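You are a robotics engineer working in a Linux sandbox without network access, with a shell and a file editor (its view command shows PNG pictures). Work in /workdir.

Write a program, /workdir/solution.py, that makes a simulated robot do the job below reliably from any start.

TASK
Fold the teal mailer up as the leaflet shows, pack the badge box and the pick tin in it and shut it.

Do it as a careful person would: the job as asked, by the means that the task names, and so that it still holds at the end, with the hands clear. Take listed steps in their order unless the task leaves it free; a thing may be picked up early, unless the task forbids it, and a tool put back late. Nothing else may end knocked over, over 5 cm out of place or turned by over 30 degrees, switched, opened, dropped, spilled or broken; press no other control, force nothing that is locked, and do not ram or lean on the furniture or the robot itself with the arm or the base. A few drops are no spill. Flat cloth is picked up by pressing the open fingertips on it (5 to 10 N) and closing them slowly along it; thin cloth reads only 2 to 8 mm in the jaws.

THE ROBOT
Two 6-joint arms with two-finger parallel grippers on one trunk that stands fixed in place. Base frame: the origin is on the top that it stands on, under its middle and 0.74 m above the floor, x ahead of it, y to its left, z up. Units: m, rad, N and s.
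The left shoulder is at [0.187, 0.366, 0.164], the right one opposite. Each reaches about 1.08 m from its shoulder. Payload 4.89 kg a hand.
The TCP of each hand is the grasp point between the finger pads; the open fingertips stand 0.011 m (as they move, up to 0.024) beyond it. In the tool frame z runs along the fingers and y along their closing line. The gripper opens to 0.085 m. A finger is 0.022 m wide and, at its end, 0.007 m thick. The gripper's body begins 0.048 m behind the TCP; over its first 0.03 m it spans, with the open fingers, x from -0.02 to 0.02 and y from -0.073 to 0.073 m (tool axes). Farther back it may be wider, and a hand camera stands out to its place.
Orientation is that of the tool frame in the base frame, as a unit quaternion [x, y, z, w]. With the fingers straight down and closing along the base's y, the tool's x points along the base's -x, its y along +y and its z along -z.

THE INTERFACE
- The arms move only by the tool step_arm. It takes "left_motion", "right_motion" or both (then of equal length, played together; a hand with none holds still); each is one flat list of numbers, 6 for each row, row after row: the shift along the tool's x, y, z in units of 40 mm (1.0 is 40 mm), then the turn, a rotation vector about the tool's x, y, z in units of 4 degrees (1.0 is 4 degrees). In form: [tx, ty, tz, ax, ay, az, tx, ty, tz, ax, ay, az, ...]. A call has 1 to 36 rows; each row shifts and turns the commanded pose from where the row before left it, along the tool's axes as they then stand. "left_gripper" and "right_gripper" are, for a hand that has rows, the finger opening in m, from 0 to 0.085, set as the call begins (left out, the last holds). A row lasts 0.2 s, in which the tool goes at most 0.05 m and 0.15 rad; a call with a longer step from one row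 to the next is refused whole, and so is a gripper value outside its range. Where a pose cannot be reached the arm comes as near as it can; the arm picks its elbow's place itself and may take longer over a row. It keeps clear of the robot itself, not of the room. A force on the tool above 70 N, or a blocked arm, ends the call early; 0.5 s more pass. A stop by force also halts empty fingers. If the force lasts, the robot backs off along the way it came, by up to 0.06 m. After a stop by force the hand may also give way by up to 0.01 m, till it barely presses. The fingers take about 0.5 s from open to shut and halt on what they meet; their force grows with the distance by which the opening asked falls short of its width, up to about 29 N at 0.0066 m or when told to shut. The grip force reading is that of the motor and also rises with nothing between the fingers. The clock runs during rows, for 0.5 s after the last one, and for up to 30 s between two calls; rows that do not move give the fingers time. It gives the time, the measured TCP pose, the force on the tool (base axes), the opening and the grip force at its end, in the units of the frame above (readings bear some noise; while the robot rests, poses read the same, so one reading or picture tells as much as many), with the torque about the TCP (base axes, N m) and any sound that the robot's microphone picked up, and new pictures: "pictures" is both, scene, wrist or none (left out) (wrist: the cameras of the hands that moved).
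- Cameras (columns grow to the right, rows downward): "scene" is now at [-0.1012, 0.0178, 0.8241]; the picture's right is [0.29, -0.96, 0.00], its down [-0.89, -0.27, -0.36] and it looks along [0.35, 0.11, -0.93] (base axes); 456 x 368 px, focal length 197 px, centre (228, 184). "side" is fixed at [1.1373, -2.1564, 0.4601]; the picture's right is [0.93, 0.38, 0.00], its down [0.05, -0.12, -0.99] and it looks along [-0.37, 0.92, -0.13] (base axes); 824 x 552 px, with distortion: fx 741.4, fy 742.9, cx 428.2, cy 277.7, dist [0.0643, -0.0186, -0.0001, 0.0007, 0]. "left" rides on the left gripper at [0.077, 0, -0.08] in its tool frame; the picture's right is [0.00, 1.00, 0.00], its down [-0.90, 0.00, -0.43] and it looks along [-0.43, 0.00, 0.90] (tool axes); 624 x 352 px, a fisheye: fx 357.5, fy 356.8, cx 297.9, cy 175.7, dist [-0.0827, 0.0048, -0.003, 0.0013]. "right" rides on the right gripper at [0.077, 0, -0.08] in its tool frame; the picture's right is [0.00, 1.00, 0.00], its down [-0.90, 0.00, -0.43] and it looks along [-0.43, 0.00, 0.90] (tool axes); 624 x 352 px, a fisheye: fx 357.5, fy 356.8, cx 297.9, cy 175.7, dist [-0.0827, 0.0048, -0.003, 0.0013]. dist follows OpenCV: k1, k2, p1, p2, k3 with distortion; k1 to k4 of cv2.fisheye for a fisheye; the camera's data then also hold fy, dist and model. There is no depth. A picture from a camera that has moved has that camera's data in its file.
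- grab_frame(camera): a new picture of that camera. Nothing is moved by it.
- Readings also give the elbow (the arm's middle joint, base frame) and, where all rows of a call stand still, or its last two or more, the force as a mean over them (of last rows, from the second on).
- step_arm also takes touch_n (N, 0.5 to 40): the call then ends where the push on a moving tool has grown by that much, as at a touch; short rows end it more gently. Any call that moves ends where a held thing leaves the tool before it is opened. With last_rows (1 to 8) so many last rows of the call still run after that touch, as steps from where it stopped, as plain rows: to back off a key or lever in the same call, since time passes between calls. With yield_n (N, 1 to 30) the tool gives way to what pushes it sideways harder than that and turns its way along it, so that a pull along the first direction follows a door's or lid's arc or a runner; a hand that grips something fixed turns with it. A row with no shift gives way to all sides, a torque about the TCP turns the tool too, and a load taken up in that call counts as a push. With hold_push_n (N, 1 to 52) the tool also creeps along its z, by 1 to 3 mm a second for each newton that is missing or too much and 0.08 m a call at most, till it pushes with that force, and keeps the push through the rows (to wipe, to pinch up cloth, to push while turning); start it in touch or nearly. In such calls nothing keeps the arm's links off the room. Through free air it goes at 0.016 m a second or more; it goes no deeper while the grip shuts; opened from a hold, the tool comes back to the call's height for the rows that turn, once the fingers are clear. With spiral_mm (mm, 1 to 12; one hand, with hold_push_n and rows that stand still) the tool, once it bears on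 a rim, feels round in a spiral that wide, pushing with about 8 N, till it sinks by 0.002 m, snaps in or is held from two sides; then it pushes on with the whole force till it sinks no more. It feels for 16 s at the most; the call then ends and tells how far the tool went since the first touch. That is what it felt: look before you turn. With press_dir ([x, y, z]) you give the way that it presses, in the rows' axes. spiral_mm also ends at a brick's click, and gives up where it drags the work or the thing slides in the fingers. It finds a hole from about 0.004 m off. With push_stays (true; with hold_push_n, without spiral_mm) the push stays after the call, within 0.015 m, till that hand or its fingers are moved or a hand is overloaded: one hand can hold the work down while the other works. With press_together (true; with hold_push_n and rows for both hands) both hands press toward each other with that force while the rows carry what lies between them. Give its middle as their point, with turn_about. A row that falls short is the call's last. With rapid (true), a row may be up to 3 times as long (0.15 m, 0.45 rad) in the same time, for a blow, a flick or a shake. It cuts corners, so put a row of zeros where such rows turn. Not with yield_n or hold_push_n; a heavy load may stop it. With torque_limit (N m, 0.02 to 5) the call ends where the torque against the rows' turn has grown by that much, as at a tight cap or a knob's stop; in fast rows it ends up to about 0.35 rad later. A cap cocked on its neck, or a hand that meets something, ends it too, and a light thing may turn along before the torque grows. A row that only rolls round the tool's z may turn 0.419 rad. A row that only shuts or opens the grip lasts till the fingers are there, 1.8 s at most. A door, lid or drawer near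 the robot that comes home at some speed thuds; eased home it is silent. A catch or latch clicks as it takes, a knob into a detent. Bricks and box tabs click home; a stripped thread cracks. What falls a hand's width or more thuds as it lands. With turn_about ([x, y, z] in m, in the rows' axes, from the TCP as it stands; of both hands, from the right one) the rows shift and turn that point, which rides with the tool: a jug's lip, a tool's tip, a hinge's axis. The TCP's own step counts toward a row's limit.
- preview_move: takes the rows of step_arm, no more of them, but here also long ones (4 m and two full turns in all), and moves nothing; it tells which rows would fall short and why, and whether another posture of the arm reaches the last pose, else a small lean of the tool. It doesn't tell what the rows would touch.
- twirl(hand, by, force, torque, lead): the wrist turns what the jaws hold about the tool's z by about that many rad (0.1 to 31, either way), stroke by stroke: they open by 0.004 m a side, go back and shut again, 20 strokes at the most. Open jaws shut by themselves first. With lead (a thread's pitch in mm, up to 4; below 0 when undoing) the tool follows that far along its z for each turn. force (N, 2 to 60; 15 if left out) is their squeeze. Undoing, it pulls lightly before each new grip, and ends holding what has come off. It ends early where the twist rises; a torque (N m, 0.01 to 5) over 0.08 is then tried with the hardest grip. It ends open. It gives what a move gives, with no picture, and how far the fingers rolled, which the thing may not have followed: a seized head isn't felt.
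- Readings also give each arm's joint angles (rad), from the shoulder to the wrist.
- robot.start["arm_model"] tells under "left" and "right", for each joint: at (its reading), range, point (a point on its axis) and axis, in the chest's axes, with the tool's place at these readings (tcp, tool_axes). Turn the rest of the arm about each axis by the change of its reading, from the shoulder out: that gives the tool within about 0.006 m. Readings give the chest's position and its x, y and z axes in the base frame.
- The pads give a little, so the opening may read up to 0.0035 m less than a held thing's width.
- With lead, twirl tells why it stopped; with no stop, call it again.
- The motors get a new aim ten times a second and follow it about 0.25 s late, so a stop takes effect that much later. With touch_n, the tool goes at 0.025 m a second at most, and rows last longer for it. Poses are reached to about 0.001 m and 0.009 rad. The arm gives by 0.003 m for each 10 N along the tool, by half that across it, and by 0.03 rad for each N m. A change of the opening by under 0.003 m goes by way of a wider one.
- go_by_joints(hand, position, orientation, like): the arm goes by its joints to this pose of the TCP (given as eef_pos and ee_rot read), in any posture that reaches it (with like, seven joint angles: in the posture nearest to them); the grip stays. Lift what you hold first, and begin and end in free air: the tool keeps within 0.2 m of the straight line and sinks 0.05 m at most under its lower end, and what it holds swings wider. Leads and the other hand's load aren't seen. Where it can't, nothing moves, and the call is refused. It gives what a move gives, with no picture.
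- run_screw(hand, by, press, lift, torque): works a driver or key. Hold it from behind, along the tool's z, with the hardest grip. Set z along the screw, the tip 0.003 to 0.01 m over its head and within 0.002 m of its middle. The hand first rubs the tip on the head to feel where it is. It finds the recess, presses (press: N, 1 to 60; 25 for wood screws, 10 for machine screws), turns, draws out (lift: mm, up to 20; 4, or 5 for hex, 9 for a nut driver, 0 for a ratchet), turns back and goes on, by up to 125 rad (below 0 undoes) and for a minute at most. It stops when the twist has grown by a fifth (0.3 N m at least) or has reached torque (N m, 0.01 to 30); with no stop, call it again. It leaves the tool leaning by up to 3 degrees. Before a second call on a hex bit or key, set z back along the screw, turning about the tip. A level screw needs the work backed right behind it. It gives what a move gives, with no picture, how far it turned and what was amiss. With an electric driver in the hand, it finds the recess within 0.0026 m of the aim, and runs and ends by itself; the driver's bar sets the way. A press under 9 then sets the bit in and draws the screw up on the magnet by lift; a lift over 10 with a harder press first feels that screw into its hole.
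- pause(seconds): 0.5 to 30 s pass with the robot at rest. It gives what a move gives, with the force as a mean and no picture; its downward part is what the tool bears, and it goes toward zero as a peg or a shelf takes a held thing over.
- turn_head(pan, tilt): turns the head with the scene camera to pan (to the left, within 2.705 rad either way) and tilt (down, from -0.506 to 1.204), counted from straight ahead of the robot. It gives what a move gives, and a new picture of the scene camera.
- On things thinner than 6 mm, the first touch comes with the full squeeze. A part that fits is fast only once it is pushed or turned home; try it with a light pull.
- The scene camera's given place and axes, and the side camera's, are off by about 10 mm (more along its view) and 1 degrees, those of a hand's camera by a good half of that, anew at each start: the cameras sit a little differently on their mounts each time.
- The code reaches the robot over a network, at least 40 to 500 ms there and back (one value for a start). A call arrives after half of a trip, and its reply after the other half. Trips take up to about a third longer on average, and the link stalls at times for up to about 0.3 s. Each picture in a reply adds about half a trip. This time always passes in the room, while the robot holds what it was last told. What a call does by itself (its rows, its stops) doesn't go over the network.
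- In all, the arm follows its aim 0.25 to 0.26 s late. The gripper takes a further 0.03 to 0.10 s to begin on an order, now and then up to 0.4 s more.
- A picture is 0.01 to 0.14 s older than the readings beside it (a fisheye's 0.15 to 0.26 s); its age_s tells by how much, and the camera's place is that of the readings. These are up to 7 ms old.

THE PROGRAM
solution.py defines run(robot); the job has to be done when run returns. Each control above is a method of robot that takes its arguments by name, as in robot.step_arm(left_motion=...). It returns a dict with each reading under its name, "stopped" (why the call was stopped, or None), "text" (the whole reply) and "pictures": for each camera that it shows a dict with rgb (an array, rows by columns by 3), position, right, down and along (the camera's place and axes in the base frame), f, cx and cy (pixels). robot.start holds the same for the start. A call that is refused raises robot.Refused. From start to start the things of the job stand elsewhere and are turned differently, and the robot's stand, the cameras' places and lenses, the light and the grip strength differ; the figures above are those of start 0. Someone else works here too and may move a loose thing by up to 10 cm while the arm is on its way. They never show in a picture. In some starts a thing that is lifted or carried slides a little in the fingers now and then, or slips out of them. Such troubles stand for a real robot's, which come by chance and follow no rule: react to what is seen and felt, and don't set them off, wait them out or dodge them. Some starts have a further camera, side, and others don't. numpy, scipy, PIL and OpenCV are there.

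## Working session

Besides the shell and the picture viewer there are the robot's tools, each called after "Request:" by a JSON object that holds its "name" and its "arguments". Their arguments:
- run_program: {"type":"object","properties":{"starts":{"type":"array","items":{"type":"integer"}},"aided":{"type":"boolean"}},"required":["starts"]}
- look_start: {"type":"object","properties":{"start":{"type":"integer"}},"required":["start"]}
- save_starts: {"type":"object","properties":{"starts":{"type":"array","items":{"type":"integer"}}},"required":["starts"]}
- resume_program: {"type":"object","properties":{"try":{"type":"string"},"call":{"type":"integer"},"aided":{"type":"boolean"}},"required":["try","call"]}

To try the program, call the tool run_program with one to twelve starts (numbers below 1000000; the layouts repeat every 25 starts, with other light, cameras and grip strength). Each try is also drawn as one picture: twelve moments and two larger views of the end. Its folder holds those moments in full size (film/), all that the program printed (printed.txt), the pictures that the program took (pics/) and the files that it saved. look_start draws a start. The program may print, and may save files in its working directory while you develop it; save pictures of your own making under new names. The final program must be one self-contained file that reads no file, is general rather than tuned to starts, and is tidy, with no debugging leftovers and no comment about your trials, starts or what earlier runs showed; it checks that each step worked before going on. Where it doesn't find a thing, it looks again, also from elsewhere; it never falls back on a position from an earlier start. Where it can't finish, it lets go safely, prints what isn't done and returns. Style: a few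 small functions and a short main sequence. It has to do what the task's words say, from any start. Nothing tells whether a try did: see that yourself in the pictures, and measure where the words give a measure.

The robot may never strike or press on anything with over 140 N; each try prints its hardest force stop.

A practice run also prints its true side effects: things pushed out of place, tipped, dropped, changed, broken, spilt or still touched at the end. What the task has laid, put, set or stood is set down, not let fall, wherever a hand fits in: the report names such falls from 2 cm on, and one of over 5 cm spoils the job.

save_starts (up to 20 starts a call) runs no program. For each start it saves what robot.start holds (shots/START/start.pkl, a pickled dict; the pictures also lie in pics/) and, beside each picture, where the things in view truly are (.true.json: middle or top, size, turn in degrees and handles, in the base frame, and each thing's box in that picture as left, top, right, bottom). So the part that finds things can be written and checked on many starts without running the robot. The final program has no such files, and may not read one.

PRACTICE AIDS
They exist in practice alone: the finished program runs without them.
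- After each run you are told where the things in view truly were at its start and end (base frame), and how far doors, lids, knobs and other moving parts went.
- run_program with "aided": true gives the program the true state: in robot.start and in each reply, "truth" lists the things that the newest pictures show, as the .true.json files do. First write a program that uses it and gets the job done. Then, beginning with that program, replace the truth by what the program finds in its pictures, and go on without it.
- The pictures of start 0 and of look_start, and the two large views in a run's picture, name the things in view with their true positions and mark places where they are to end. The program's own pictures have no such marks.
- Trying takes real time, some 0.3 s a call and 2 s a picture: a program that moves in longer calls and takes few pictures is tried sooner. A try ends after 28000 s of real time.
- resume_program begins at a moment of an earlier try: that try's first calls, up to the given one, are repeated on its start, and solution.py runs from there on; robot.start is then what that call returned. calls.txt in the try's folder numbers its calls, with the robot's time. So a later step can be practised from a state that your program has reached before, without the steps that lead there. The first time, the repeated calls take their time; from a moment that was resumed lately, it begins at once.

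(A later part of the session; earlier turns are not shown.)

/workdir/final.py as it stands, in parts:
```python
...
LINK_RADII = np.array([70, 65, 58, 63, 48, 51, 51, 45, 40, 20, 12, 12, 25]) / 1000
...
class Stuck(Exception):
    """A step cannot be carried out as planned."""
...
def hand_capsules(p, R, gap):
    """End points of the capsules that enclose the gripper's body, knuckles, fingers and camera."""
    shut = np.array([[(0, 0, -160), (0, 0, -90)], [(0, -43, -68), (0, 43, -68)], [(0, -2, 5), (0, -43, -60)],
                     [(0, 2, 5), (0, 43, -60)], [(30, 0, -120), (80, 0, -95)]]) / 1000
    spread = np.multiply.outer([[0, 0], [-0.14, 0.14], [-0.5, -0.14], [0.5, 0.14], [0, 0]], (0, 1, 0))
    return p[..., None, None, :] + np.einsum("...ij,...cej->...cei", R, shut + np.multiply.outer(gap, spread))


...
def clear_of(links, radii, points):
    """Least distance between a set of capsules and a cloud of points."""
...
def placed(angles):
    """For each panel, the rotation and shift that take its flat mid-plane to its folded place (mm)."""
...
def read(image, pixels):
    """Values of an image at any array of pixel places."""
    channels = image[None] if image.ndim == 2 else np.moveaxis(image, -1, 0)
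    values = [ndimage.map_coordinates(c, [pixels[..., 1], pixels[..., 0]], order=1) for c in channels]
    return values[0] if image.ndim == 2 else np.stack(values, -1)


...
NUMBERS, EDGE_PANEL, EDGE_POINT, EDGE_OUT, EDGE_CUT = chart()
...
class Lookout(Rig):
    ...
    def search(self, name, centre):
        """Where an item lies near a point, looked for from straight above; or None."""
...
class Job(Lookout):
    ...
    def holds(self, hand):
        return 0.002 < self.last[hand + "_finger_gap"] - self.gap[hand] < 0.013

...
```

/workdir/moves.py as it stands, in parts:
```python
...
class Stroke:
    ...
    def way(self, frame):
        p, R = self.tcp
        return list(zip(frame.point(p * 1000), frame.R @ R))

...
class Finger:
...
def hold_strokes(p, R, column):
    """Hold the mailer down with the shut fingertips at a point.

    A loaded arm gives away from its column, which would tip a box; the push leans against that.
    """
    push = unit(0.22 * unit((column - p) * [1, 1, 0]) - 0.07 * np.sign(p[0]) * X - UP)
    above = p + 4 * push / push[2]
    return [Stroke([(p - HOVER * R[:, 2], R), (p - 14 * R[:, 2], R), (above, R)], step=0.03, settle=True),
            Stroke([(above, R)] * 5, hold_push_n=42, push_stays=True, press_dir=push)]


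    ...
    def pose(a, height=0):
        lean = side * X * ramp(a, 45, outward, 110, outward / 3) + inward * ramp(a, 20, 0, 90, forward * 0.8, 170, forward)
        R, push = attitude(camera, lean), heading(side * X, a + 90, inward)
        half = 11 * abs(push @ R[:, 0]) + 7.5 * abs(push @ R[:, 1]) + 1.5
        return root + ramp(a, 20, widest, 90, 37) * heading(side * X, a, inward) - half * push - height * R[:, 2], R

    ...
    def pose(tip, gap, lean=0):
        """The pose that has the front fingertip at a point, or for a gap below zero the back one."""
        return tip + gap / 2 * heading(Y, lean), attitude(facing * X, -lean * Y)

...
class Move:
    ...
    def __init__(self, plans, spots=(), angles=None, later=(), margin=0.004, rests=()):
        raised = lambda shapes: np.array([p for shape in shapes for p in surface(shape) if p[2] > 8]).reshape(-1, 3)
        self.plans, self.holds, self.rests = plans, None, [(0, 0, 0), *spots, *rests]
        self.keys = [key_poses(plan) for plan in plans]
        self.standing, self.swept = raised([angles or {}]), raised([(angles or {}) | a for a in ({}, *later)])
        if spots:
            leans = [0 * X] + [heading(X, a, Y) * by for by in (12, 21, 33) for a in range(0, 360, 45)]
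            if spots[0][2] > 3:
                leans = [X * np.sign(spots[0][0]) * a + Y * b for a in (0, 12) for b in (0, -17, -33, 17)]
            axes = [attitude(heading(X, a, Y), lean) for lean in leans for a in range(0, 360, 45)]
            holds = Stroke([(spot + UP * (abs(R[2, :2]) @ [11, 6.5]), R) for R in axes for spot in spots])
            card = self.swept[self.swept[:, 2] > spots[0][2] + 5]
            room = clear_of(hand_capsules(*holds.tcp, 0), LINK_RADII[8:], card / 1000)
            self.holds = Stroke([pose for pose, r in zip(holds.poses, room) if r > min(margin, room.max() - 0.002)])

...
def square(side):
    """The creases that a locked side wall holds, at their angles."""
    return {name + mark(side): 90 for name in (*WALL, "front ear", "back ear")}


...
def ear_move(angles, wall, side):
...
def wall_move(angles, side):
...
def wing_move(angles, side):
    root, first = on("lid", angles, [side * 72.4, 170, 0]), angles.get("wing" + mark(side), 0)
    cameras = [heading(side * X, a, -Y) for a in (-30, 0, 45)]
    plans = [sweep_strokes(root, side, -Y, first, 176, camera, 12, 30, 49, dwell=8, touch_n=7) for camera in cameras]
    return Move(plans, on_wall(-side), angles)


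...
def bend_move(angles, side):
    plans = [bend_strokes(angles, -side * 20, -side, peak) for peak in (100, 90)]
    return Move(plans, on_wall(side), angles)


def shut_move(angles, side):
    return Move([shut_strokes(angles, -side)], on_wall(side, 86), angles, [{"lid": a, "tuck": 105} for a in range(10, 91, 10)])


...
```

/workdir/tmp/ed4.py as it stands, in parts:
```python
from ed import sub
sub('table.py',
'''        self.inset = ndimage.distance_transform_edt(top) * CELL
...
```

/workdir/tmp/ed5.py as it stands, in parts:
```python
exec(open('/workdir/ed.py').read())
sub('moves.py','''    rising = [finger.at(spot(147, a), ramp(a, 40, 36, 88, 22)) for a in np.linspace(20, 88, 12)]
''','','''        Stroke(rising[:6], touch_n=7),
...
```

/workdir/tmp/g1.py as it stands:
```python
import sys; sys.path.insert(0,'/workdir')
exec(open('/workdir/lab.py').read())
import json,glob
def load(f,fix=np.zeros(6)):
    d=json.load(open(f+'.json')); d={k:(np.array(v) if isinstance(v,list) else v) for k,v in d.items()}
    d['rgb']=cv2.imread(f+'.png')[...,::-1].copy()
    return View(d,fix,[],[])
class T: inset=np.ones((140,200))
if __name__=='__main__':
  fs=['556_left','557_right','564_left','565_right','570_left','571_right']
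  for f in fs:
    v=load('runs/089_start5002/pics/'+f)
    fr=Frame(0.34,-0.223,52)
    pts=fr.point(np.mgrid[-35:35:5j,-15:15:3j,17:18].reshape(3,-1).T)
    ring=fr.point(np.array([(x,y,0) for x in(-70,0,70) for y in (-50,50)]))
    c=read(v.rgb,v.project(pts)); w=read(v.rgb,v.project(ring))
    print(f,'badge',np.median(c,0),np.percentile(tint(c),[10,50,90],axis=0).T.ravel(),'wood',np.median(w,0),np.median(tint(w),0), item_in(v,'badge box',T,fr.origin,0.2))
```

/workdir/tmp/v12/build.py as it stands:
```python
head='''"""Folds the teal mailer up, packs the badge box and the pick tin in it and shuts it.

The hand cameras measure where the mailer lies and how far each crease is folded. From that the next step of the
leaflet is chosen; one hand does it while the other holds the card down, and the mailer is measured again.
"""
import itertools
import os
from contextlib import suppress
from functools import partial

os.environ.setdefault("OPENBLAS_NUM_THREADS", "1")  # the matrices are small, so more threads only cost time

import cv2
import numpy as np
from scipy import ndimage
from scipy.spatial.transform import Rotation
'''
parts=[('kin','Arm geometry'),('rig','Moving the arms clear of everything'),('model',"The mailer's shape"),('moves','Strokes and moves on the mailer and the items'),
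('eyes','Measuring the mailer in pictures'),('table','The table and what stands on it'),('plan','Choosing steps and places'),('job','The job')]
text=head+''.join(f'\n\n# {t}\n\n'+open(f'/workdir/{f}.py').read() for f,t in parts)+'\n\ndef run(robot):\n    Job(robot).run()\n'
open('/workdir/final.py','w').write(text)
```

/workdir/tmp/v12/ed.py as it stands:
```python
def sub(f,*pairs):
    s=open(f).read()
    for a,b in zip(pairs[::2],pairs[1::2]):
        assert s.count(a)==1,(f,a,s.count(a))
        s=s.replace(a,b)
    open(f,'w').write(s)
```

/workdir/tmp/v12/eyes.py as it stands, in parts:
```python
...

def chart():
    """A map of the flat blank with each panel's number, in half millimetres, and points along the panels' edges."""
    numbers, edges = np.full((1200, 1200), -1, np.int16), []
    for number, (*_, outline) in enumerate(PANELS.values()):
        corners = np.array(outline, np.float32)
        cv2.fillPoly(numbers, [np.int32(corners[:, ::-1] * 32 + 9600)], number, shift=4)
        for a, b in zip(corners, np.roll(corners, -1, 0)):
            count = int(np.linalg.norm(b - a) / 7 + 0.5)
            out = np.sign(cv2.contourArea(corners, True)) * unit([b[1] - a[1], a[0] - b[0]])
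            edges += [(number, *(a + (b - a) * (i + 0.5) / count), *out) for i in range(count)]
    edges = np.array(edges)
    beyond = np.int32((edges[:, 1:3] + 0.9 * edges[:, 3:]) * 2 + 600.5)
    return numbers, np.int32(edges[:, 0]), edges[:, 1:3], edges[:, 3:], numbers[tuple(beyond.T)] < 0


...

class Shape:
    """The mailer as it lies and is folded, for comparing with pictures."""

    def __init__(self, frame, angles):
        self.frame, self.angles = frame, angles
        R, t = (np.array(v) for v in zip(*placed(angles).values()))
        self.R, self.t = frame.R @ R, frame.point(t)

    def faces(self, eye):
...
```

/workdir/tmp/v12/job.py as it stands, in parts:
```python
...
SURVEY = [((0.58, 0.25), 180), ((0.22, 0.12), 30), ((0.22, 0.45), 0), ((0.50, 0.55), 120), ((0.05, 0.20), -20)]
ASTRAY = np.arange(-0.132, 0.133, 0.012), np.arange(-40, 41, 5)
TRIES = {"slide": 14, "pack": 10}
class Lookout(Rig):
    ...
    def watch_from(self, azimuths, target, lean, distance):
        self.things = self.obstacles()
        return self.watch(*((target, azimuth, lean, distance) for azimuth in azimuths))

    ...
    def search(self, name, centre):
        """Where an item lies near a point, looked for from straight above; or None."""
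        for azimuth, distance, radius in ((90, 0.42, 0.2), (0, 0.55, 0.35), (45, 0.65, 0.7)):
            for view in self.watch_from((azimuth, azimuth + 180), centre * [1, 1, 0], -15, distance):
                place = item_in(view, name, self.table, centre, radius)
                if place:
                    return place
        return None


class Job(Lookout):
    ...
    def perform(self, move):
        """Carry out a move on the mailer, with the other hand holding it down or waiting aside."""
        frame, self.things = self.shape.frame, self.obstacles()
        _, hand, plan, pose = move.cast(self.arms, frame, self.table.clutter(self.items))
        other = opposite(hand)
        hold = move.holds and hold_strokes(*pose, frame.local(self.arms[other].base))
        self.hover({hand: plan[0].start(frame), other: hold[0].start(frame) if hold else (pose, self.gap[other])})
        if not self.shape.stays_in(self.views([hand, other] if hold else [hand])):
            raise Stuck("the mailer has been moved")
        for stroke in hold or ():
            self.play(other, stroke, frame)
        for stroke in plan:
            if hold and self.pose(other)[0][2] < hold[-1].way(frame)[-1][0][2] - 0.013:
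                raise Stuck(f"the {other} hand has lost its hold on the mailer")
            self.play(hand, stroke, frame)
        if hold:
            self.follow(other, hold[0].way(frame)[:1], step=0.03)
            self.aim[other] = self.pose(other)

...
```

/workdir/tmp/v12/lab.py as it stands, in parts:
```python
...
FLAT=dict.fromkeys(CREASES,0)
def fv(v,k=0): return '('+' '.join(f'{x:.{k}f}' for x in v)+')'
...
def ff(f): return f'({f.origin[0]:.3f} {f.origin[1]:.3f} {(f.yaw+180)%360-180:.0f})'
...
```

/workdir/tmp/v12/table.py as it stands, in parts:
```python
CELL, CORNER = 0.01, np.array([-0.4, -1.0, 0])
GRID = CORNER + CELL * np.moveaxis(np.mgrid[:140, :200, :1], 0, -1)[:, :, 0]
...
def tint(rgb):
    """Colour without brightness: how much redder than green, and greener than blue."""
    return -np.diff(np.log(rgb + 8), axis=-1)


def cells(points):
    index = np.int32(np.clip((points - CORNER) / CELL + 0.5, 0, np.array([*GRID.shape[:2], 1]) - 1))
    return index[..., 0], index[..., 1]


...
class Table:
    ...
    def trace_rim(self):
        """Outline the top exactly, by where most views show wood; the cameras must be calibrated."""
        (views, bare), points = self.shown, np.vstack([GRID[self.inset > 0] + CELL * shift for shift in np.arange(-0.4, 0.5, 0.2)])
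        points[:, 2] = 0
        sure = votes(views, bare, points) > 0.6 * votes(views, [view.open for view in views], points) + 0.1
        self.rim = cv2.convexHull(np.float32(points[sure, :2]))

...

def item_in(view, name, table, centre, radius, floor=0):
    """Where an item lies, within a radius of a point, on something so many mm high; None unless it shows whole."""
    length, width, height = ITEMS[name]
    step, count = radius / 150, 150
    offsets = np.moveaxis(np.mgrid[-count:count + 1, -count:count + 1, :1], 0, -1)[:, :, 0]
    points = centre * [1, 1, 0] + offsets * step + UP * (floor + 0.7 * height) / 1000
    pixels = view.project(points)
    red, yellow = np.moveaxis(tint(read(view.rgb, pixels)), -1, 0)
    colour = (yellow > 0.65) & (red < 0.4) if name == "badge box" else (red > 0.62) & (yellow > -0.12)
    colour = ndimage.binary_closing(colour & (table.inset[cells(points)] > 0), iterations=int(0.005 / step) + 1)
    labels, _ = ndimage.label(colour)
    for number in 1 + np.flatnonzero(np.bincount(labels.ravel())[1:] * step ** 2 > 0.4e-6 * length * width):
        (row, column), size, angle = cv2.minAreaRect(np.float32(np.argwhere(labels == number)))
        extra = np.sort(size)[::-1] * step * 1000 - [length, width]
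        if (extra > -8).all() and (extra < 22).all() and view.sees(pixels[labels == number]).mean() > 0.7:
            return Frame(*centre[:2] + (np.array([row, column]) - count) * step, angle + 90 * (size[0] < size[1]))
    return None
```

```bash
cd /workdir; export OMP_NUM_THREADS=1 OPENBLAS_NUM_THREADS=1; cat > tmp/h1.py <<'E'
exec(open('/workdir/lab.py').read())
def rim(angles):
    R,t=(np.array(v) for v in zip(*placed(angles).values()))
    return t[EDGE_PANEL]+np.einsum("nij,nj->ni",R[EDGE_PANEL,:,:2],EDGE_POINT)
A=FLAT|{'front':87,'back':84,'lid':0,'tuck':12}|{w+' ear'+m:-11 for w in('front','back') for m in'+-'}
B=A|{w+' ear'+m:86 for w in('front','back') for m in'+-'}
C=B|square(1)|{'front':88,'back':88}; D=C|square(-1); E_=D|{'wing+':97,'wing-':97}
for name,ang,m in [('back ear',A,ear_move(A,'back',-1)),('front ear',A|{'back ear-':86},ear_move(A|{'back ear-':86},'front',-1)),('back ear2',B,ear_move(B|{'back ear-':-11,'front ear-':-11},'back',-1)),('front ear2',B,ear_move(B|{'front ear-':-11},'front',-1)),('wall1',B,wall_move(B,1)),('wall2',C,wall_move(C,-1)),('wing',D,wing_move(D,1)),('bend',E_,bend_move(E_,1)),('shut',E_,shut_move(E_|{'tuck':60},1))]:
    z=m.holds.poses[0][0][2]; pts=rim(ang); pts=pts[pts[:,2]>min(z,62)+5]
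    r=1000*clear_of(hand_capsules(*m.holds.tcp,0),LINK_RADII[8:],pts/1000)
    print(name,len(r),'min %.1f'%r.min(),'hist',np.histogram(r,[-20,-4,-2,0,2,4,6,10,2000])[0])
    if name=='back ear':
        for (p,R),x in zip(m.holds.poses,r):
            if x<0: print('   ',fv(p),fv(R[:,0],2),fv(R[:,2],2),round(x,1))
E
python tmp/h1.py; python - <<'E'
import glob,re,numpy as np
for f in sorted(glob.glob('/workdir/runs/08[4-8]_*/log.txt')):
    L=open(f).read().split('\n')
    for i,l in enumerate(L):
        if l.startswith('  plan') and "('" in l:
            k=[x for x in L[i+1:i+6] if re.match(r'\s+\d+ - ',x)][:2]
            if len(k)<1: continue
            F=np.linalg.norm([float(v) for v in re.search(r'F\(([^)]*)\)',k[0]).group(1).split()])
            spot=[float(v) for v in re.search(r"'\(([^)]*)\)'",l).group(1).split()]
            z=[float(re.search(r'\(([^)]*)\)',x).group(1).split()[2]) for x in k]
            globals().setdefault('S',[]).append((F,spot[2]>30,z[-1]-spot[2]))
            if F>8 or abs(z[-1]-spot[2])>3.5: print(f[14:27],l[:70],'|',*[x.strip()[:48]+' |' for x in k])
S=np.array(S); print(len(S),np.percentile(S[:,0],[50,90,99]),np.percentile(S[:,2],[1,50,99]))
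E
```

```text
back ear 184 min -1.6 hist [  0   0   2   2   7  12  43 118]
    (25 -15 6) (-0.71 0.69 0.15) (0.00 0.21 -0.98) -1.6
    (25 -15 6) (0.71 -0.69 -0.15) (0.00 0.21 -0.98) -1.6
front ear 184 min -1.6 hist [  0   0   2   2   7  13  43 117]
back ear2 122 min -1.6 hist [ 0  0  5  2  8 11 30 66]
front ear2 122 min -1.6 hist [ 0  0  5  2  8 11 30 66]
wall1 71 min -3.2 hist [ 0  2  4  3  3  9 14 36]
wall2 63 min 9.5 hist [ 0  0  0  0  0  0  1 62]
wing 88 min 1.2 hist [ 0  0  0  2  0  0  5 81]
bend 67 min 2.9 hist [ 0  0  0  0  1  4  6 56]
shut 11 min 14.7 hist [ 0  0  0  0  0  0  0 11]
084_start1400   plan 3 ('(137 -20 10)', '(0.9 0.1 -0.4)', '(0.39 -0.39)') | 114 - r (138 -19 13) g0 F(-0 0 -1)  M(2 -0 0 0) | 115 - r (136 -20 6) g0 F(1 3 42)  M(2 1 0 0) |
084_start1400   plan 0 ('(120 20 7)', '(0.0 1.0 -0.0)', '(0.54 -0.00)') | 149 - l (120 19 10) g0 F(0 0 1)  M(2 0 -0 0) | 150 - l (120 20 3) g0 F(-5 -1 42)  M(2 0 -0 0) |
084_start1401   plan 0 ('(120 20 10)', '(0.6 0.7 -0.4)', '(0.54 -0.00)') | 154 - l (119 19 14) g0 F(-1 0 -0) | 155 - l (120 19 6) g0 F(-7 -3 42) |
084_start1401   plan 0 ('(78 -5 68)', '(1.0 0.1 -0.2)', '(0.20 -0.54)') | 597 - l (78 -6 71) g0 F(0 1 0) | 598 - l (79 -4 63) g0 F(1 3 43) |
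084_start1401   plan 0 ('(86 -5 64)', '(1.0 0.0 -0.2)', '(0.21 -0.00)') | 645 - l (85 -7 69) g0 F(0 1 0) | 646 - l (86 -5 60) g0 F(0 2 42) |
084_start1507   plan 3 ('(137 -20 10)', '(0.9 0.1 -0.4)', '(0.39 -0.39)') | 118 - r (138 -19 13) g0 F(-1 -0 0) | 119 - r (135 -21 -3) g0 F(6 3 27) B=-13 F=6 lid= |
084_start1608   plan 0 ('(120 20 10)', '(0.6 0.7 -0.4)', '(0.54 -0.00)') | 151 - l (120 19 14) g0 F(-0 1 -0) eB+=-12 | 152 - l (120 21 6) g0 F(-6 1 42) |
084_start1608   plan 0 ('(78 -15 66)', '(1.0 0.0 -0.2)', '(0.20 -0.29)') | 495 - l (78 -16 70) g0 F(-0 0 1) | 496 - l (78 -15 62) g0 F(1 1 40) |
084_start1608   plan 0 ('(86 -5 64)', '(1.0 0.0 -0.2)', '(0.21 -0.00)') | 545 - l (86 -5 67) g0 F(-1 1 0) | 546 - l (87 -5 60) g0 F(0 2 41) |
084_start1712   plan 0 ('(-78 -5 68)', '(-1.0 0.1 -0.2)', '(-0.20 -0.54)') | 570 - r (-78 -6 72) g0 F(1 -1 1)  M(2 0 -0 0) | 571 - r (-81 -6 63) g0 F(-1 4 41)  M(2 0 -0 2) |
084_start1712   plan 0 ('(78 -5 66)', '(1.0 0.0 -0.2)', '(0.20 -0.29)') | 593 - l (78 -6 70) g0 F(0 -1 -0) | 594 - l (79 -5 62) g0 F(0 5 39) |
084_start1712   plan 0 ('(86 -5 64)', '(1.0 0.0 -0.2)', '(0.21 -0.00)') | 640 - l (86 -5 68) g0 F(-0 -0 -1) | 641 - l (86 -4 60) g0 F(0 4 40) |
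084_start1814   plan 0 ('(-78 -5 68)', '(-1.0 0.1 -0.2)', '(-0.20 -0.54)') | 453 - r (-78 -6 72) g0 F(0 -0 -1) | 454 - r (-79 -5 63) g0 F(-0 5 42) |
084_start1814   plan 0 ('(78 -5 66)', '(1.0 0.0 0.0)', '(-0.00 -0.54)') | 476 - l (77 -6 70) g0 F(0 0 -0) | 477 - l (79 -5 62) g0 F(0 3 43) |
084_start1814   plan 0 ('(86 -5 64)', '(1.0 0.0 -0.2)', '(0.21 -0.00)') | 525 - l (86 -5 69) g0 F(-0 0 1) | 526 - l (86 -4 60) g0 F(1 4 41) |
084_start1915   plan 0 ('(78 -5 66)', '(1.0 0.0 -0.2)', '(0.20 -0.29)') | 362 - l (78 -5 71) g0 F(1 0 1) | 363 - l (79 -4 62) g0 F(2 5 42) |
084_start1915   plan 0 ('(86 -5 64)', '(1.0 0.0 -0.2)', '(0.21 -0.00)') | 622 - l (86 -5 68) g0 F(0 -1 -0) | 623 - l (86 -5 60) g0 F(0 3 41) |
084_start2016   plan 5 ('(137 -20 10)', '(0.9 0.1 -0.4)', '(0.39 -0.39)') | 111 - r (138 -20 14) g0 F(-0 -1 0) | 112 - r (137 -19 6) g0 F(4 4 39) |
084_start2016   plan 0 ('(78 -5 68)', '(1.0 0.1 -0.2)', '(0.20 -0.54)') | 519 - l (78 -6 72) g0 F(0 0 0) | 520 - l (80 -5 63) g0 F(1 2 41) |
084_start2016   plan 0 ('(86 -5 64)', '(1.0 0.0 -0.2)', '(0.21 -0.00)') | 566 - l (85 -6 68) g0 F(-1 -1 0) | 567 - l (86 -5 60) g0 F(0 1 40) |
084_start2121   plan 1 ('(120 20 7)', '(0.7 0.7 0.0)', '(0.39 -0.39)') | 133 - l (120 19 10) g0 F(0 -0 0) eB+=-11 | 134 - l (120 19 3) g0 F(-6 0 40) |
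084_start2121   plan 0 ('(78 -5 66)', '(1.0 0.0 -0.2)', '(0.20 -0.29)') | 336 - l (79 -6 70) g0 F(-0 -0 0) | 337 - l (81 -5 62) g0 F(2 -0 41) i+=94 t+=86 M(1 |
084_start2121   plan 0 ('(78 -5 66)', '(1.0 0.0 -0.2)', '(0.20 -0.29)') | 364 - l (77 -6 70) g0 F(-1 -0 0) i-=25 o-=0 t-=- | 365 - l (79 -4 62) g0 F(1 1 43) |
084_start2121   plan 0 ('(-78 -15 66)', '(1.0 0.0 0.0)', '(-0.00 -0.54)') | 505 - r (-78 -15 70) g0 F(-0 0 0) | 506 - r (-78 -15 62) g0 F(0 4 42) i-=87 o-=90 t- |
084_start2121   plan 0 ('(78 -15 68)', '(1.0 0.1 -0.2)', '(0.20 -0.54)') | 553 - l (78 -16 71) g0 F(0 -1 -0) | 554 - l (79 -14 63) g0 F(0 -0 40) |
084_start2121   plan 0 ('(-86 -15 64)', '(-1.0 0.0 -0.2)', '(-0.21 -0.00)') | 578 - r (-85 -14 68) g0 F(1 0 0) | 579 - r (-86 -15 60) g0 F(-3 4 41) |
084_start2222   plan 0 ('(78 -5 66)', '(0.7 0.7 0.2)', '(-0.00 -0.29)') | 385 - l (79 -6 70) g0 F(1 -0 -1) | 386 - l (78 -5 61) g0 F(-1 1 39) i+=87 t+=93 |
084_start2222   plan 0 ('(-78 -5 66)', '(-1.0 0.0 -0.2)', '(-0.20 -0.29)') | 502 - r (-78 -5 70) g0 F(-1 1 1) | 503 - r (-78 -5 62) g0 F(-1 4 42) i-=97 M(0 -2 - |
084_start2222   plan 0 ('(78 -15 66)', '(1.0 -0.0 -0.2)', '(0.20 0.29)') | 551 - l (77 -16 70) g0 F(0 -0 -0) | 552 - l (78 -14 62) g0 F(0 -1 38)  M(0 -1 0 2) |
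084_start2222   plan 0 ('(86 -5 64)', '(1.0 0.0 -0.2)', '(0.21 -0.00)') | 576 - l (86 -6 68) g0 F(-0 1 0) lid=-1 tuck=64 | 577 - l (86 -5 60) g0 F(0 -1 40) |
084_start2323   plan 1 ('(78 -15 68)', '(-1.0 -0.1 0.2)', '(0.20 -0.54)') | 753 - r (79 -15 71) g0 F(0 -1 -1)  M(-1 -2 1 0) | 754 - r (77 -16 63) g0 F(1 6 40)  M(-1 -2 1 1) |
084_start2323   plan 0 ('(-78 -5 65)', '(-0.7 0.7 0.1)', '(-0.20 -0.29)') | 777 - r (-77 -4 68) g0 F(-1 1 -0) | 778 - r (-78 -6 61) g0 F(-4 4 40) |
084_start2323   plan 0 ('(-86 -15 68)', '(-1.0 0.1 -0.2)', '(-0.20 -0.54)') | 802 - r (-86 -14 72) g0 F(0 1 -0) | 803 - r (-86 -16 61) g0 F(-3 6 39) |
084_start2404   plan 0 ('(-78 -5 68)', '(-1.0 0.1 -0.2)', '(-0.20 -0.54)') | 486 - r (-77 -6 72) g0 F(0 0 -1) | 487 - r (-79 -5 63) g0 F(-1 4 41) |
084_start2404   plan 0 ('(78 -5 68)', '(1.0 0.1 -0.2)', '(0.20 -0.54)') | 509 - l (78 -5 71) g0 F(1 -0 0) | 510 - l (80 -4 62) g0 F(1 2 41)  M(-1 -1 0 2) |
084_start2404   plan 0 ('(86 -5 64)', '(1.0 0.0 -0.2)', '(0.21 -0.00)') | 556 - l (85 -6 68) g0 F(-0 0 -0) | 557 - l (85 -5 60) g0 F(-0 0 41) |
085_start3002   plan 0 ('(120 20 10)', '(0.6 0.7 -0.4)', '(0.54 -0.00)') | 136 - l (120 19 14) g0 F(1 1 0) eB+=-11 | 137 - l (121 20 6) g0 F(-4 -0 42) |
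085_start3005   plan 0 ('(120 20 10)', '(0.6 0.7 -0.4)', '(0.54 -0.00)') | 150 - l (120 19 14) g0 F(0 -0 0) eB+=-12 | 151 - l (119 20 6) g0 F(-8 1 43) |
085_start3011   plan 3 ('(137 -20 10)', '(-0.9 -0.1 0.4)', '(0.39 -0.39)') | 160 - r (138 -20 14) g0 F(0 -0 1) | 161 - r (137 -20 6) g0 F(-3 7 42) |
085_start3011   plan 3 ('(137 -20 10)', '(-0.9 -0.1 0.4)', '(0.39 -0.39)') | 186 - r (138 -19 13) g0 F(-1 -1 0) tuck=47 | 187 - r (137 -20 6) g0 F(-4 6 42) |
085_start3018   plan 2 ('(-120 20 10)', '(-0.6 0.7 -0.4)', '(-0.54 0.00)') | 153 - r (-122 20 15) g0 F(0 -0 0) eB-=-12 | 154 - r (-120 20 6) g0 F(0 -5 41) |
085_start3019   plan 0 ('(-78 -5 66)', '(-0.7 0.7 0.2)', '(-0.00 -0.29)') | 413 - r (-77 -5 70) g0 F(1 1 -0) | 414 - r (-77 -5 62) g0 F(-0 3 42) i-=93 t-=87 |
085_start3020   plan 3 ('(137 -20 10)', '(-0.9 -0.1 0.4)', '(0.39 -0.39)') | 100 - r (138 -20 14) g0 F(0 1 0) | 101 - r (136 -21 6) g0 F(2 4 41) |
085_start3024   plan 0 ('(137 -20 10)', '(0.6 0.7 -0.4)', '(0.54 -0.00)') | 145 - l (138 -19 14) g0 F(-0 0 0)   M(0 -2 -0 0) | 146 - l (137 -22 6) g0 F(2 -2 43)   M(0 -2 -0 0) |
086_start3102   plan 0 ('(-78 -5 65)', '(-0.7 0.7 0.1)', '(-0.20 -0.29)') | 509 - r (-78 -5 69) g0 F(-0 1 0)   M(1 -2 0 0) | 510 - r (-78 -4 61) g0 F(0 4 40)   M(1 -2 0 0) |
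086_start3102   plan 0 ('(78 -5 68)', '(1.0 0.1 -0.2)', '(0.20 -0.54)') | 532 - l (78 -6 72) g0 F(0 0 0)   M(1 -2 0 0) | 533 - l (79 -4 63) g0 F(0 3 41)   M(1 -2 0 2) |
086_start3102   plan 0 ('(86 -5 64)', '(1.0 0.0 -0.2)', '(0.21 -0.00)') | 579 - l (86 -5 68) g0 F(0 1 -0)   M(2 -1 -0 0) | 580 - l (87 -5 60) g0 F(-0 3 43)   M(2 -1 -0 1) |
086_start3103   plan 0 ('(120 20 10)', '(0.6 0.7 -0.4)', '(0.54 -0.00)') | 152 - l (121 19 14) g0 F(-0 -0 1) eB+=-11 | 153 - l (120 20 6) g0 F(-8 -2 43) |
086_start3103   plan 0 ('(-78 -5 66)', '(1.0 0.0 0.0)', '(-0.00 -0.54)') | 695 - r (-78 -4 70) g0 F(0 0 -0) | 696 - r (-78 -5 62) g0 F(1 4 39) |
086_start3103   plan 0 ('(86 -5 64)', '(1.0 0.0 -0.2)', '(0.21 -0.00)') | 788 - l (86 -4 69) g0 F(0 -0 0) | 789 - l (86 -3 60) g0 F(0 4 39) |
086_start3105   plan 0 ('(120 20 10)', '(0.6 0.7 -0.4)', '(0.54 -0.00)') | 151 - l (120 19 14) g0 F(-0 -0 1) eB+=-11 | 152 - l (121 21 6) g0 F(-6 -1 42) |
086_start3107   plan 0 ('(86 -5 64)', '(1.0 0.0 -0.2)', '(0.21 -0.00)') | 623 - l (86 -6 68) g0 F(-1 1 0) | 624 - l (86 -5 60) g0 F(-0 3 42) |
086_start3109   plan 0 ('(78 -5 66)', '(1.0 0.0 -0.2)', '(0.20 -0.29)') | 480 - l (78 -6 70) g0 F(1 -1 0) | 481 - l (79 -6 62) g0 F(1 4 41) |
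086_start3109   plan 0 ('(78 -5 66)', '(1.0 0.0 0.0)', '(-0.00 -0.54)') | 743 - l (77 -6 70) g0 F(-0 -0 -0) | 744 - l (78 -5 62) g0 F(0 7 40) |
086_start3109   plan 0 ('(86 -5 64)', '(1.0 0.0 -0.2)', '(0.21 -0.00)') | 792 - l (86 -6 69) g0 F(-1 -1 -0) | 793 - l (86 -5 60) g0 F(1 5 40) |
086_start3110   plan 0 ('(86 -5 64)', '(1.0 0.0 -0.2)', '(0.21 -0.00)') | 645 - l (84 -5 68) g0 F(0 0 -0) | 646 - l (85 -5 60) g0 F(2 5 40) |
086_start3111   plan 5 ('(137 -20 10)', '(-0.9 -0.1 0.4)', '(0.39 -0.39)') | 144 - r (138 -20 14) g0 F(-1 -0 0) | 145 - r (137 -21 6) g0 F(-3 6 41) |
086_start3111   plan 0 ('(120 20 10)', '(0.6 0.7 -0.4)', '(0.54 -0.00)') | 176 - l (120 19 13) g0 F(0 0 -0) | 177 - l (120 21 6) g0 F(-4 -3 42) |
086_start3111   plan 0 ('(120 20 10)', '(0.6 0.7 -0.4)', '(0.54 -0.00)') | 205 - l (121 20 13) g0 F(0 -1 -0) | 206 - l (120 21 6) g0 F(-3 -5 41) |
086_start3118   plan 0 ('(78 -5 66)', '(1.0 0.0 -0.2)', '(0.20 -0.29)') | 420 - l (78 -5 71) g0 F(-1 1 0) | 421 - l (78 -5 62) g0 F(1 4 40) |
086_start3118   plan 0 ('(78 -5 66)', '(1.0 0.0 -0.2)', '(0.20 -0.29)') | 475 - l (77 -5 70) g0 F(-1 -0 -0) | 476 - l (77 -4 62) g0 F(2 4 40) |
086_start3118   plan 0 ('(78 -5 66)', '(1.0 0.0 -0.2)', '(0.20 -0.29)') | 507 - l (78 -5 70) g0 F(0 0 -1)   M(-1 -2 -1 0) | 508 - l (79 -5 61) g0 F(1 3 40)   M(-1 -2 -1 1) |
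086_start3118   plan 0 ('(86 -5 64)', '(1.0 0.0 -0.2)', '(0.21 -0.00)') | 722 - l (86 -5 68) g0 F(0 1 -0) | 723 - l (86 -6 60) g0 F(1 4 39) |
086_start3119   plan 0 ('(-78 -5 66)', '(-0.7 0.7 0.2)', '(-0.00 -0.29)') | 363 - r (-78 -6 70) g0 F(-0 0 0) | 364 - r (-77 -5 61) g0 F(1 4 40) |
086_start3119   plan 0 ('(-78 -5 68)', '(-1.0 0.1 -0.2)', '(-0.20 -0.54)') | 538 - r (-77 -5 71) g0 F(-0 1 0) | 539 - r (-79 -4 63) g0 F(-1 3 42)   M(0 -0 0 2) |
086_start3119   plan 0 ('(-78 -15 65)', '(-0.7 0.7 0.1)', '(-0.20 -0.29)') | 565 - r (-78 -16 69) g0 F(-0 0 0) lid=2 tuck=37  | 566 - r (-78 -15 61) g0 F(-0 1 40) |
086_start3119   plan 0 ('(78 -5 66)', '(1.0 0.0 -0.2)', '(0.20 -0.29)') | 589 - l (77 -6 70) g0 F(0 1 -1) | 590 - l (79 -4 62) g0 F(1 4 42) |
086_start3119   plan 0 ('(78 -5 66)', '(1.0 0.0 -0.2)', '(0.20 -0.29)') | 650 - l (78 -5 70) g0 F(-0 0 0) | 651 - l (79 -4 62) g0 F(-1 6 42) |
086_start3119   plan 0 ('(86 -5 64)', '(1.0 0.0 -0.2)', '(0.21 -0.00)') | 721 - l (85 -5 69) g0 F(-0 -0 0) | 722 - l (85 -4 60) g0 F(1 4 41) |
086_start3120   plan 5 ('(137 -20 10)', '(-0.9 -0.1 0.4)', '(0.39 -0.39)') | 101 - r (139 -20 13) g0 F(-0 -0 -0) | 102 - r (137 -21 6) g0 F(3 3 40) |
086_start3120   plan 0 ('(78 -15 68)', '(1.0 0.1 -0.2)', '(0.20 -0.54)') | 579 - r (79 -14 72) g0 F(1 1 1) | 580 - r (78 -15 63) g0 F(1 9 38) |
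086_start3120   plan 0 ('(-86 -5 64)', '(-1.0 0.0 -0.2)', '(-0.21 -0.00)') | 627 - l (-85 -5 68) g0 F(-0 -0 0) | 628 - l (-85 -5 60) g0 F(0 -2 40) |
086_start3124   plan 0 ('(137 -20 10)', '(0.6 0.7 -0.4)', '(0.54 -0.00)') | 120 - l (137 -19 13) g0 F(-0 -1 0) | 121 - l (137 -20 6) g0 F(-0 -1 41) |
086_start3124   plan 0 ('(78 -5 66)', '(1.0 0.0 -0.2)', '(0.20 -0.29)') | 576 - l (78 -5 70) g0 F(-0 -1 -0) | 577 - l (79 -4 62) g0 F(1 7 43) |
086_start3124   plan 0 ('(86 -5 64)', '(1.0 0.0 -0.2)', '(0.21 -0.00)') | 623 - l (86 -5 69) g0 F(1 -1 0) | 624 - l (87 -4 60) g0 F(1 7 42) |
088_start4000   plan 0 ('(120 20 10)', '(0.6 0.7 -0.4)', '(0.54 -0.00)') | 177 - l (120 19 14) g0 F(-0 0 -0) eB+=-10 | 178 - l (120 20 6) g0 F(-4 -1 42) |
088_start4000   plan 0 ('(78 -15 66)', '(1.0 0.0 -0.2)', '(0.20 -0.29)') | 600 - l (78 -16 70) g0 F(-0 -1 -0) | 601 - l (80 -15 62) g0 F(2 2 40)   M(-1 -1 0 2) |
088_start4000   plan 0 ('(86 -5 64)', '(1.0 0.0 -0.2)', '(0.21 -0.00)') | 694 - l (85 -5 68) g0 F(0 -1 -0) | 695 - l (85 -4 60) g0 F(1 2 42) |
088_start4001   plan 0 ('(120 20 10)', '(0.6 0.7 -0.4)', '(0.54 -0.00)') | 175 - l (121 20 14) g0 F(-0 1 0) eB+=-11 | 176 - l (120 20 6) g0 F(-7 -3 43) |
088_start4001   plan 0 ('(78 -5 68)', '(1.0 0.1 -0.2)', '(0.20 -0.54)') | 604 - l (80 -5 72) g0 F(-0 -0 0) | 605 - l (80 -4 62) g0 F(0 3 42) |
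088_start4001   plan 0 ('(86 -5 64)', '(1.0 0.0 -0.2)', '(0.21 -0.00)') | 630 - l (87 -6 68) g0 F(1 -0 -0) | 631 - l (87 -4 60) g0 F(0 3 39) |
088_start4004   plan 3 ('(137 -20 10)', '(0.9 0.1 -0.4)', '(0.39 -0.39)') | 95 - l (136 -20 14) g0 F(-0 -0 0) | 96 - l (138 -20 6) g0 F(-0 6 45) |
088_start4004   plan 0 ('(-78 -5 68)', '(-1.0 0.1 -0.2)', '(-0.20 -0.54)') | 496 - r (-77 -5 72) g0 F(-0 -1 -0) | 497 - r (-79 -5 63) g0 F(-1 6 40) |
088_start4004   plan 0 ('(78 -5 68)', '(1.0 0.1 -0.2)', '(0.20 -0.54)') | 521 - l (77 -6 72) g0 F(0 -0 -0) | 522 - l (78 -5 63) g0 F(0 1 40) |
088_start4004   plan 0 ('(86 -5 64)', '(1.0 0.0 -0.2)', '(0.21 -0.00)') | 568 - l (86 -6 68) g0 F(1 -0 -1) | 569 - l (87 -5 60) g0 F(0 0 40) |
088_start4006   plan 1 ('(120 20 7)', '(0.7 0.7 0.0)', '(0.39 -0.39)') | 132 - l (120 19 10) g0 F(0 1 0) eB+=-10 | 133 - l (120 21 3) g0 F(-7 0 41) |
088_start4006   plan 0 ('(-78 -15 66)', '(1.0 0.0 0.0)', '(-0.00 -0.54)') | 487 - r (-77 -14 70) g0 F(-1 -0 -0)   M(1 -2 -0  | 488 - r (-78 -14 62) g0 F(0 8 41) o-=90  M(1 -2  |
088_start4006   plan 0 ('(78 -5 68)', '(1.0 0.1 -0.2)', '(0.20 -0.54)') | 534 - l (79 -5 71) g0 F(0 -1 0) | 535 - l (80 -4 63) g0 F(1 1 43) |
088_start4006   plan 0 ('(86 -5 64)', '(1.0 0.0 -0.2)', '(0.21 -0.00)') | 560 - l (86 -6 68) g0 F(1 -0 -0) | 561 - l (87 -4 60) g0 F(1 3 42) |
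088_start4008   plan 0 ('(120 20 10)', '(0.6 0.7 -0.4)', '(0.54 -0.00)') | 146 - l (120 19 13) g0 F(-1 -0 0) eB+=-11 | 147 - l (120 20 6) g0 F(-7 -3 41) |
088_start4008   plan 0 ('(-78 -5 66)', '(-1.0 0.0 -0.2)', '(-0.20 -0.29)') | 517 - r (-77 -5 70) g0 F(-0 -0 0) | 518 - r (-77 -4 62) g0 F(-1 6 40) |
088_start4008   plan 0 ('(78 -15 68)', '(1.0 0.1 -0.2)', '(0.20 -0.54)') | 563 - l (78 -16 72) g0 F(0 0 0) | 564 - l (79 -15 63) g0 F(1 -1 40) |
088_start4008   plan 0 ('(86 -5 64)', '(1.0 0.0 -0.2)', '(0.21 -0.00)') | 589 - l (85 -6 69) g0 F(-0 -0 0) | 590 - l (87 -5 60) g0 F(0 2 40) |
088_start4012   plan 0 ('(78 -5 66)', '(1.0 0.0 -0.2)', '(0.20 -0.29)') | 620 - l (77 -6 70) g0 F(-1 -0 0) | 621 - l (79 -5 62) g0 F(1 4 42) |
088_start4012   plan 0 ('(86 -5 64)', '(1.0 0.0 -0.2)', '(0.21 -0.00)') | 669 - l (85 -6 68) g0 F(1 -0 1) | 670 - l (85 -5 60) g0 F(1 4 39) |
088_start4013   plan 0 ('(-78 -5 66)', '(-0.7 0.7 0.2)', '(-0.00 -0.29)') | 417 - r (-77 -5 70) g0 F(0 1 0) | 418 - r (-78 -5 61) g0 F(-0 4 40) i-=86 t-=95 |
088_start4013   plan 0 ('(-78 -15 65)', '(-0.7 0.7 -0.1)', '(-0.21 -0.00)') | 537 - r (-78 -16 69) g0 F(1 1 0) | 538 - r (-79 -15 61) g0 F(-1 4 41) |
088_start4013   plan 0 ('(78 -5 66)', '(1.0 0.0 -0.2)', '(0.20 -0.29)') | 560 - l (78 -6 70) g0 F(-0 -0 0) | 561 - l (78 -5 62) g0 F(1 4 42) |
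088_start4013   plan 0 ('(86 -5 64)', '(1.0 0.0 -0.2)', '(0.21 -0.00)') | 608 - l (86 -6 68) g0 F(1 0 -1) | 609 - l (86 -5 60) g0 F(1 5 43) |
088_start4014   plan 0 ('(78 -5 66)', '(1.0 0.0 -0.2)', '(0.20 -0.29)') | 400 - l (78 -5 71) g0 F(0 0 -1)   M(-1 -2 -1 0) | 401 - l (78 -5 62) g0 F(2 4 41)   M(-1 -2 -1 1) |
088_start4014   plan 0 ('(-78 -5 68)', '(-1.0 0.1 -0.2)', '(-0.20 -0.54)') | 500 - r (-78 -6 72) g0 F(0 0 -0)   M(-0 -2 0 0) | 501 - r (-80 -5 63) g0 F(-0 3 43)   M(-0 -2 0 1) |
088_start4014   plan 0 ('(86 -5 64)', '(1.0 0.0 -0.2)', '(0.21 -0.00)') | 574 - l (85 -5 68) g0 F(1 -0 0)   M(0 -2 -0 0) | 575 - l (86 -4 60) g0 F(0 1 40)   M(0 -2 -0 1) |
088_start4015   plan 0 ('(78 -5 66)', '(1.0 0.0 0.0)', '(-0.00 -0.54)') | 419 - l (77 -5 70) g0 F(0 -1 -0) | 420 - l (78 -5 62) g0 F(-0 5 40) i+=87 t+=93 |
088_start4015   plan 0 ('(-78 -5 65)', '(-0.7 0.7 0.1)', '(-0.20 -0.29)') | 602 - r (-78 -6 68) g0 F(0 1 -1) | 603 - r (-78 -5 61) g0 F(2 4 42) i-=85 t-=95 |
088_start4016   plan 5 ('(137 -20 10)', '(0.9 0.1 -0.4)', '(0.39 -0.39)') | 120 - r (139 -21 14) g0 F(-0 -0 -0) | 121 - r (137 -20 6) g0 F(3 3 42) |
088_start4016   plan 0 ('(78 -5 68)', '(1.0 0.1 -0.2)', '(0.20 -0.54)') | 543 - l (77 -6 71) g0 F(-0 -0 0) | 544 - l (79 -5 63) g0 F(1 3 42)   M(1 -1 -0 2) |
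088_start4016   plan 0 ('(86 -5 64)', '(1.0 0.0 -0.2)', '(0.21 -0.00)') | 586 - l (86 -5 69) g0 F(0 -0 0) | 587 - l (86 -4 60) g0 F(1 7 43) |
088_start4021   plan 1 ('(120 20 7)', '(0.7 0.7 0.0)', '(0.39 -0.39)') | 141 - l (121 19 11) g0 F(-0 1 0) eB+=-11 | 142 - l (121 20 3) g0 F(-3 2 42) |
088_start4023   plan 0 ('(78 -15 68)', '(1.0 0.1 -0.2)', '(0.20 -0.54)') | 561 - l (78 -16 72) g0 F(-0 -0 -0) | 562 - l (79 -15 63) g0 F(1 2 41) |
088_start4023   plan 0 ('(86 -5 64)', '(1.0 0.0 -0.2)', '(0.21 -0.00)') | 587 - l (85 -6 68) g0 F(1 1 -0) | 588 - l (87 -4 60) g0 F(1 2 42) |
637 [1.         1.41421356 1.73205081] [-5. -2. -1.]
```

```bash
cd /workdir; export OMP_NUM_THREADS=1 OPENBLAS_NUM_THREADS=1; python - <<'E'
from ed import sub
e=open('eyes.py').read()
a=e.index('def chart():'); b=e.index('class Shape:')
chart=e[a:b]
open('eyes.py','w').write(e[:a]+e[b:])
open('model.py','a').write('\n\n'+chart+'''def rim(angles):
    """Points close together along the panels' edges of the folded mailer (mm)."""
    R, t = (np.array(v)[EDGE_PANEL] for v in zip(*placed(angles).values()))
    return t + np.einsum("nij,nj->ni", R[..., :2], EDGE_POINT)
''')
sub('moves.py','''            card = self.swept[self.swept[:, 2] > spots[0][2] + 5]
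            room = clear_of(hand_capsules(*holds.tcp, 0), LINK_RADII[8:], card / 1000)
''','''            card = np.vstack([self.swept, rim(angles)])
            room = clear_of(hand_capsules(*holds.tcp, 0), LINK_RADII[8:], card[card[:, 2] > spots[0][2] + 5] / 1000)
''','(above, R)], step=0.03, settle=True),','(above, R)], touch_n=12, settle=True),')
sub('job.py','''            if hold and self.pose(other)[0][2] < hold[-1].way(frame)[-1][0][2] - 0.013:
                raise Stuck(f"the {other} hand has lost its hold on the mailer")
''','''            if hold and not -0.013 < self.pose(other)[0][2] - hold[-1].way(frame)[-1][0][2] < 0.003:
                raise Stuck(f"the {other} hand has no hold on the mailer")
''','''        """Where an item lies near a point, looked for from straight above; or None."""
        for azimuth, distance, radius in ((90, 0.42, 0.2), (0, 0.55, 0.35), (45, 0.65, 0.7)):
            for view in self.watch_from((azimuth, azimuth + 180), centre * [1, 1, 0], -15, distance):
                place = item_in(view, name, self.table, centre, radius)
''','''        """Where an item lies near a point, looked for from above and aslant in wider and wider circles; or None."""
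        for azimuth, lean, distance, radius in SEARCH:
            views = self.watch_from((azimuth, azimuth + 180), centre * [1, 1, 0], lean, distance)
            for glare, view in itertools.product((False, True), views):
                place = item_in(view, name, self.table, centre, radius, glare=glare)
''','ASTRAY =','SEARCH = [(90, -15, 0.42, 0.2), (0, 5, 0.45, 0.25), (135, -15, 0.55, 0.35), (90, 20, 0.5, 0.45), (45, -15, 0.65, 0.7)]\nASTRAY =')
sub('table.py','''def item_in(view, name, table, centre, radius, floor=0):''','''def colour_of(name, rgb, glare):
    """Which pixels have an item's colour; with glare, also those that have it washed out."""
    red, yellow = np.moveaxis(tint(rgb), -1, 0)
    if name == "pick tin":
        return ((red > 0.62) | glare & (red - yellow > 0.2)) & (yellow > -0.12)
    return (yellow > 0.65) & (red < 0.4) | glare & (red > -0.03) & ((yellow - 2 * red > 0.07) | (rgb[..., 1] > 240))


def item_in(view, name, table, centre, radius, floor=0, glare=False):''','''    red, yellow = np.moveaxis(tint(read(view.rgb, pixels)), -1, 0)
    colour = (yellow > 0.65) & (red < 0.4) if name == "badge box" else (red > 0.62) & (yellow > -0.12)
    colour = ndimage.binary_closing(colour & (table.inset[cells(points)] > 0), iterations=int(0.005 / step) + 1)
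    labels, _ = ndimage.label(colour)
''','''    colour = colour_of(name, read(view.rgb, pixels), glare) & (table.inset[cells(points)] > 0)
    labels, _ = ndimage.label(ndimage.binary_closing(colour, iterations=int(0.005 / step) + 1))
''','''        (views, bare), points = self.shown, np.vstack([GRID[self.inset > 0] + CELL * shift for shift in np.arange(-0.4, 0.5, 0.2)])
        points[:, 2] = 0
''','''        views, bare = self.shown
        points = np.vstack([GRID[self.inset > 0] + CELL * shift * (X + Y) for shift in np.arange(-0.4, 0.5, 0.2)])
''')
E
python build.py; cat > tmp/g2.py <<'E'
exec(open('/workdir/tmp/g1.py').read().split("if __name__")[0])
for f in ['556_left','557_right','564_left','565_right','570_left','571_right','575_left','576_right','582_left','583_right']:
    v=load('runs/089_start5002/pics/'+f)
    print(f,[ (p:=item_in(v,'badge box',T,np.array([0.34,-0.223,0]),r,glare=True)) and ff(p) for r in (0.2,0.35,0.7)])
E
python tmp/g2.py; ls runs/088_start4000 | head -8; ls runs/088_start4000/*.pkl | sed 's/.*\///; s/[0-9]*//g' | sort | uniq -c; grep -n "def dump" -A3 dev.py | cut -c200-500
```

```text
556_left ['(0.343 -0.216 53)', '(0.343 -0.216 52)', '(0.343 -0.216 52)']
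557_right ['(0.334 -0.223 53)', '(0.334 -0.223 53)', '(0.335 -0.223 53)']
564_left ['(0.336 -0.216 52)', '(0.336 -0.216 52)', '(0.336 -0.216 51)']
565_right ['(0.338 -0.230 52)', '(0.338 -0.229 52)', '(0.338 -0.230 53)']
570_left ['(0.344 -0.219 53)', '(0.344 -0.219 53)', '(0.345 -0.220 51)']
571_right [None, None, None]
575_left ['(0.343 -0.216 52)', '(0.343 -0.215 53)', '(0.343 -0.215 52)']
576_right ['(0.334 -0.223 53)', '(0.335 -0.223 52)', '(0.334 -0.224 51)']
582_left ['(0.337 -0.216 52)', '(0.337 -0.216 52)', '(0.337 -0.216 53)']
583_right ['(0.338 -0.230 53)', '(0.338 -0.229 53)', '(0.338 -0.230 54)']
calls.txt
film
film.png
log.txt
pics
printed.txt
solution.py
state0054.pkl
     21 state.pkl
      1 v_calib.pkl
     17 v_hover.pkl
     23 v_look.pkl
      3 v_pack.pkl
      1 v_survey.pkl


or v in views],truth=sum((v.truth for v in views),[]),shape=pack_shape(s.shape),**k),open(f'v{s.robot.n:04d}_{s.k:02d}{tag}.pkl','wb')); s.recent=[]
```

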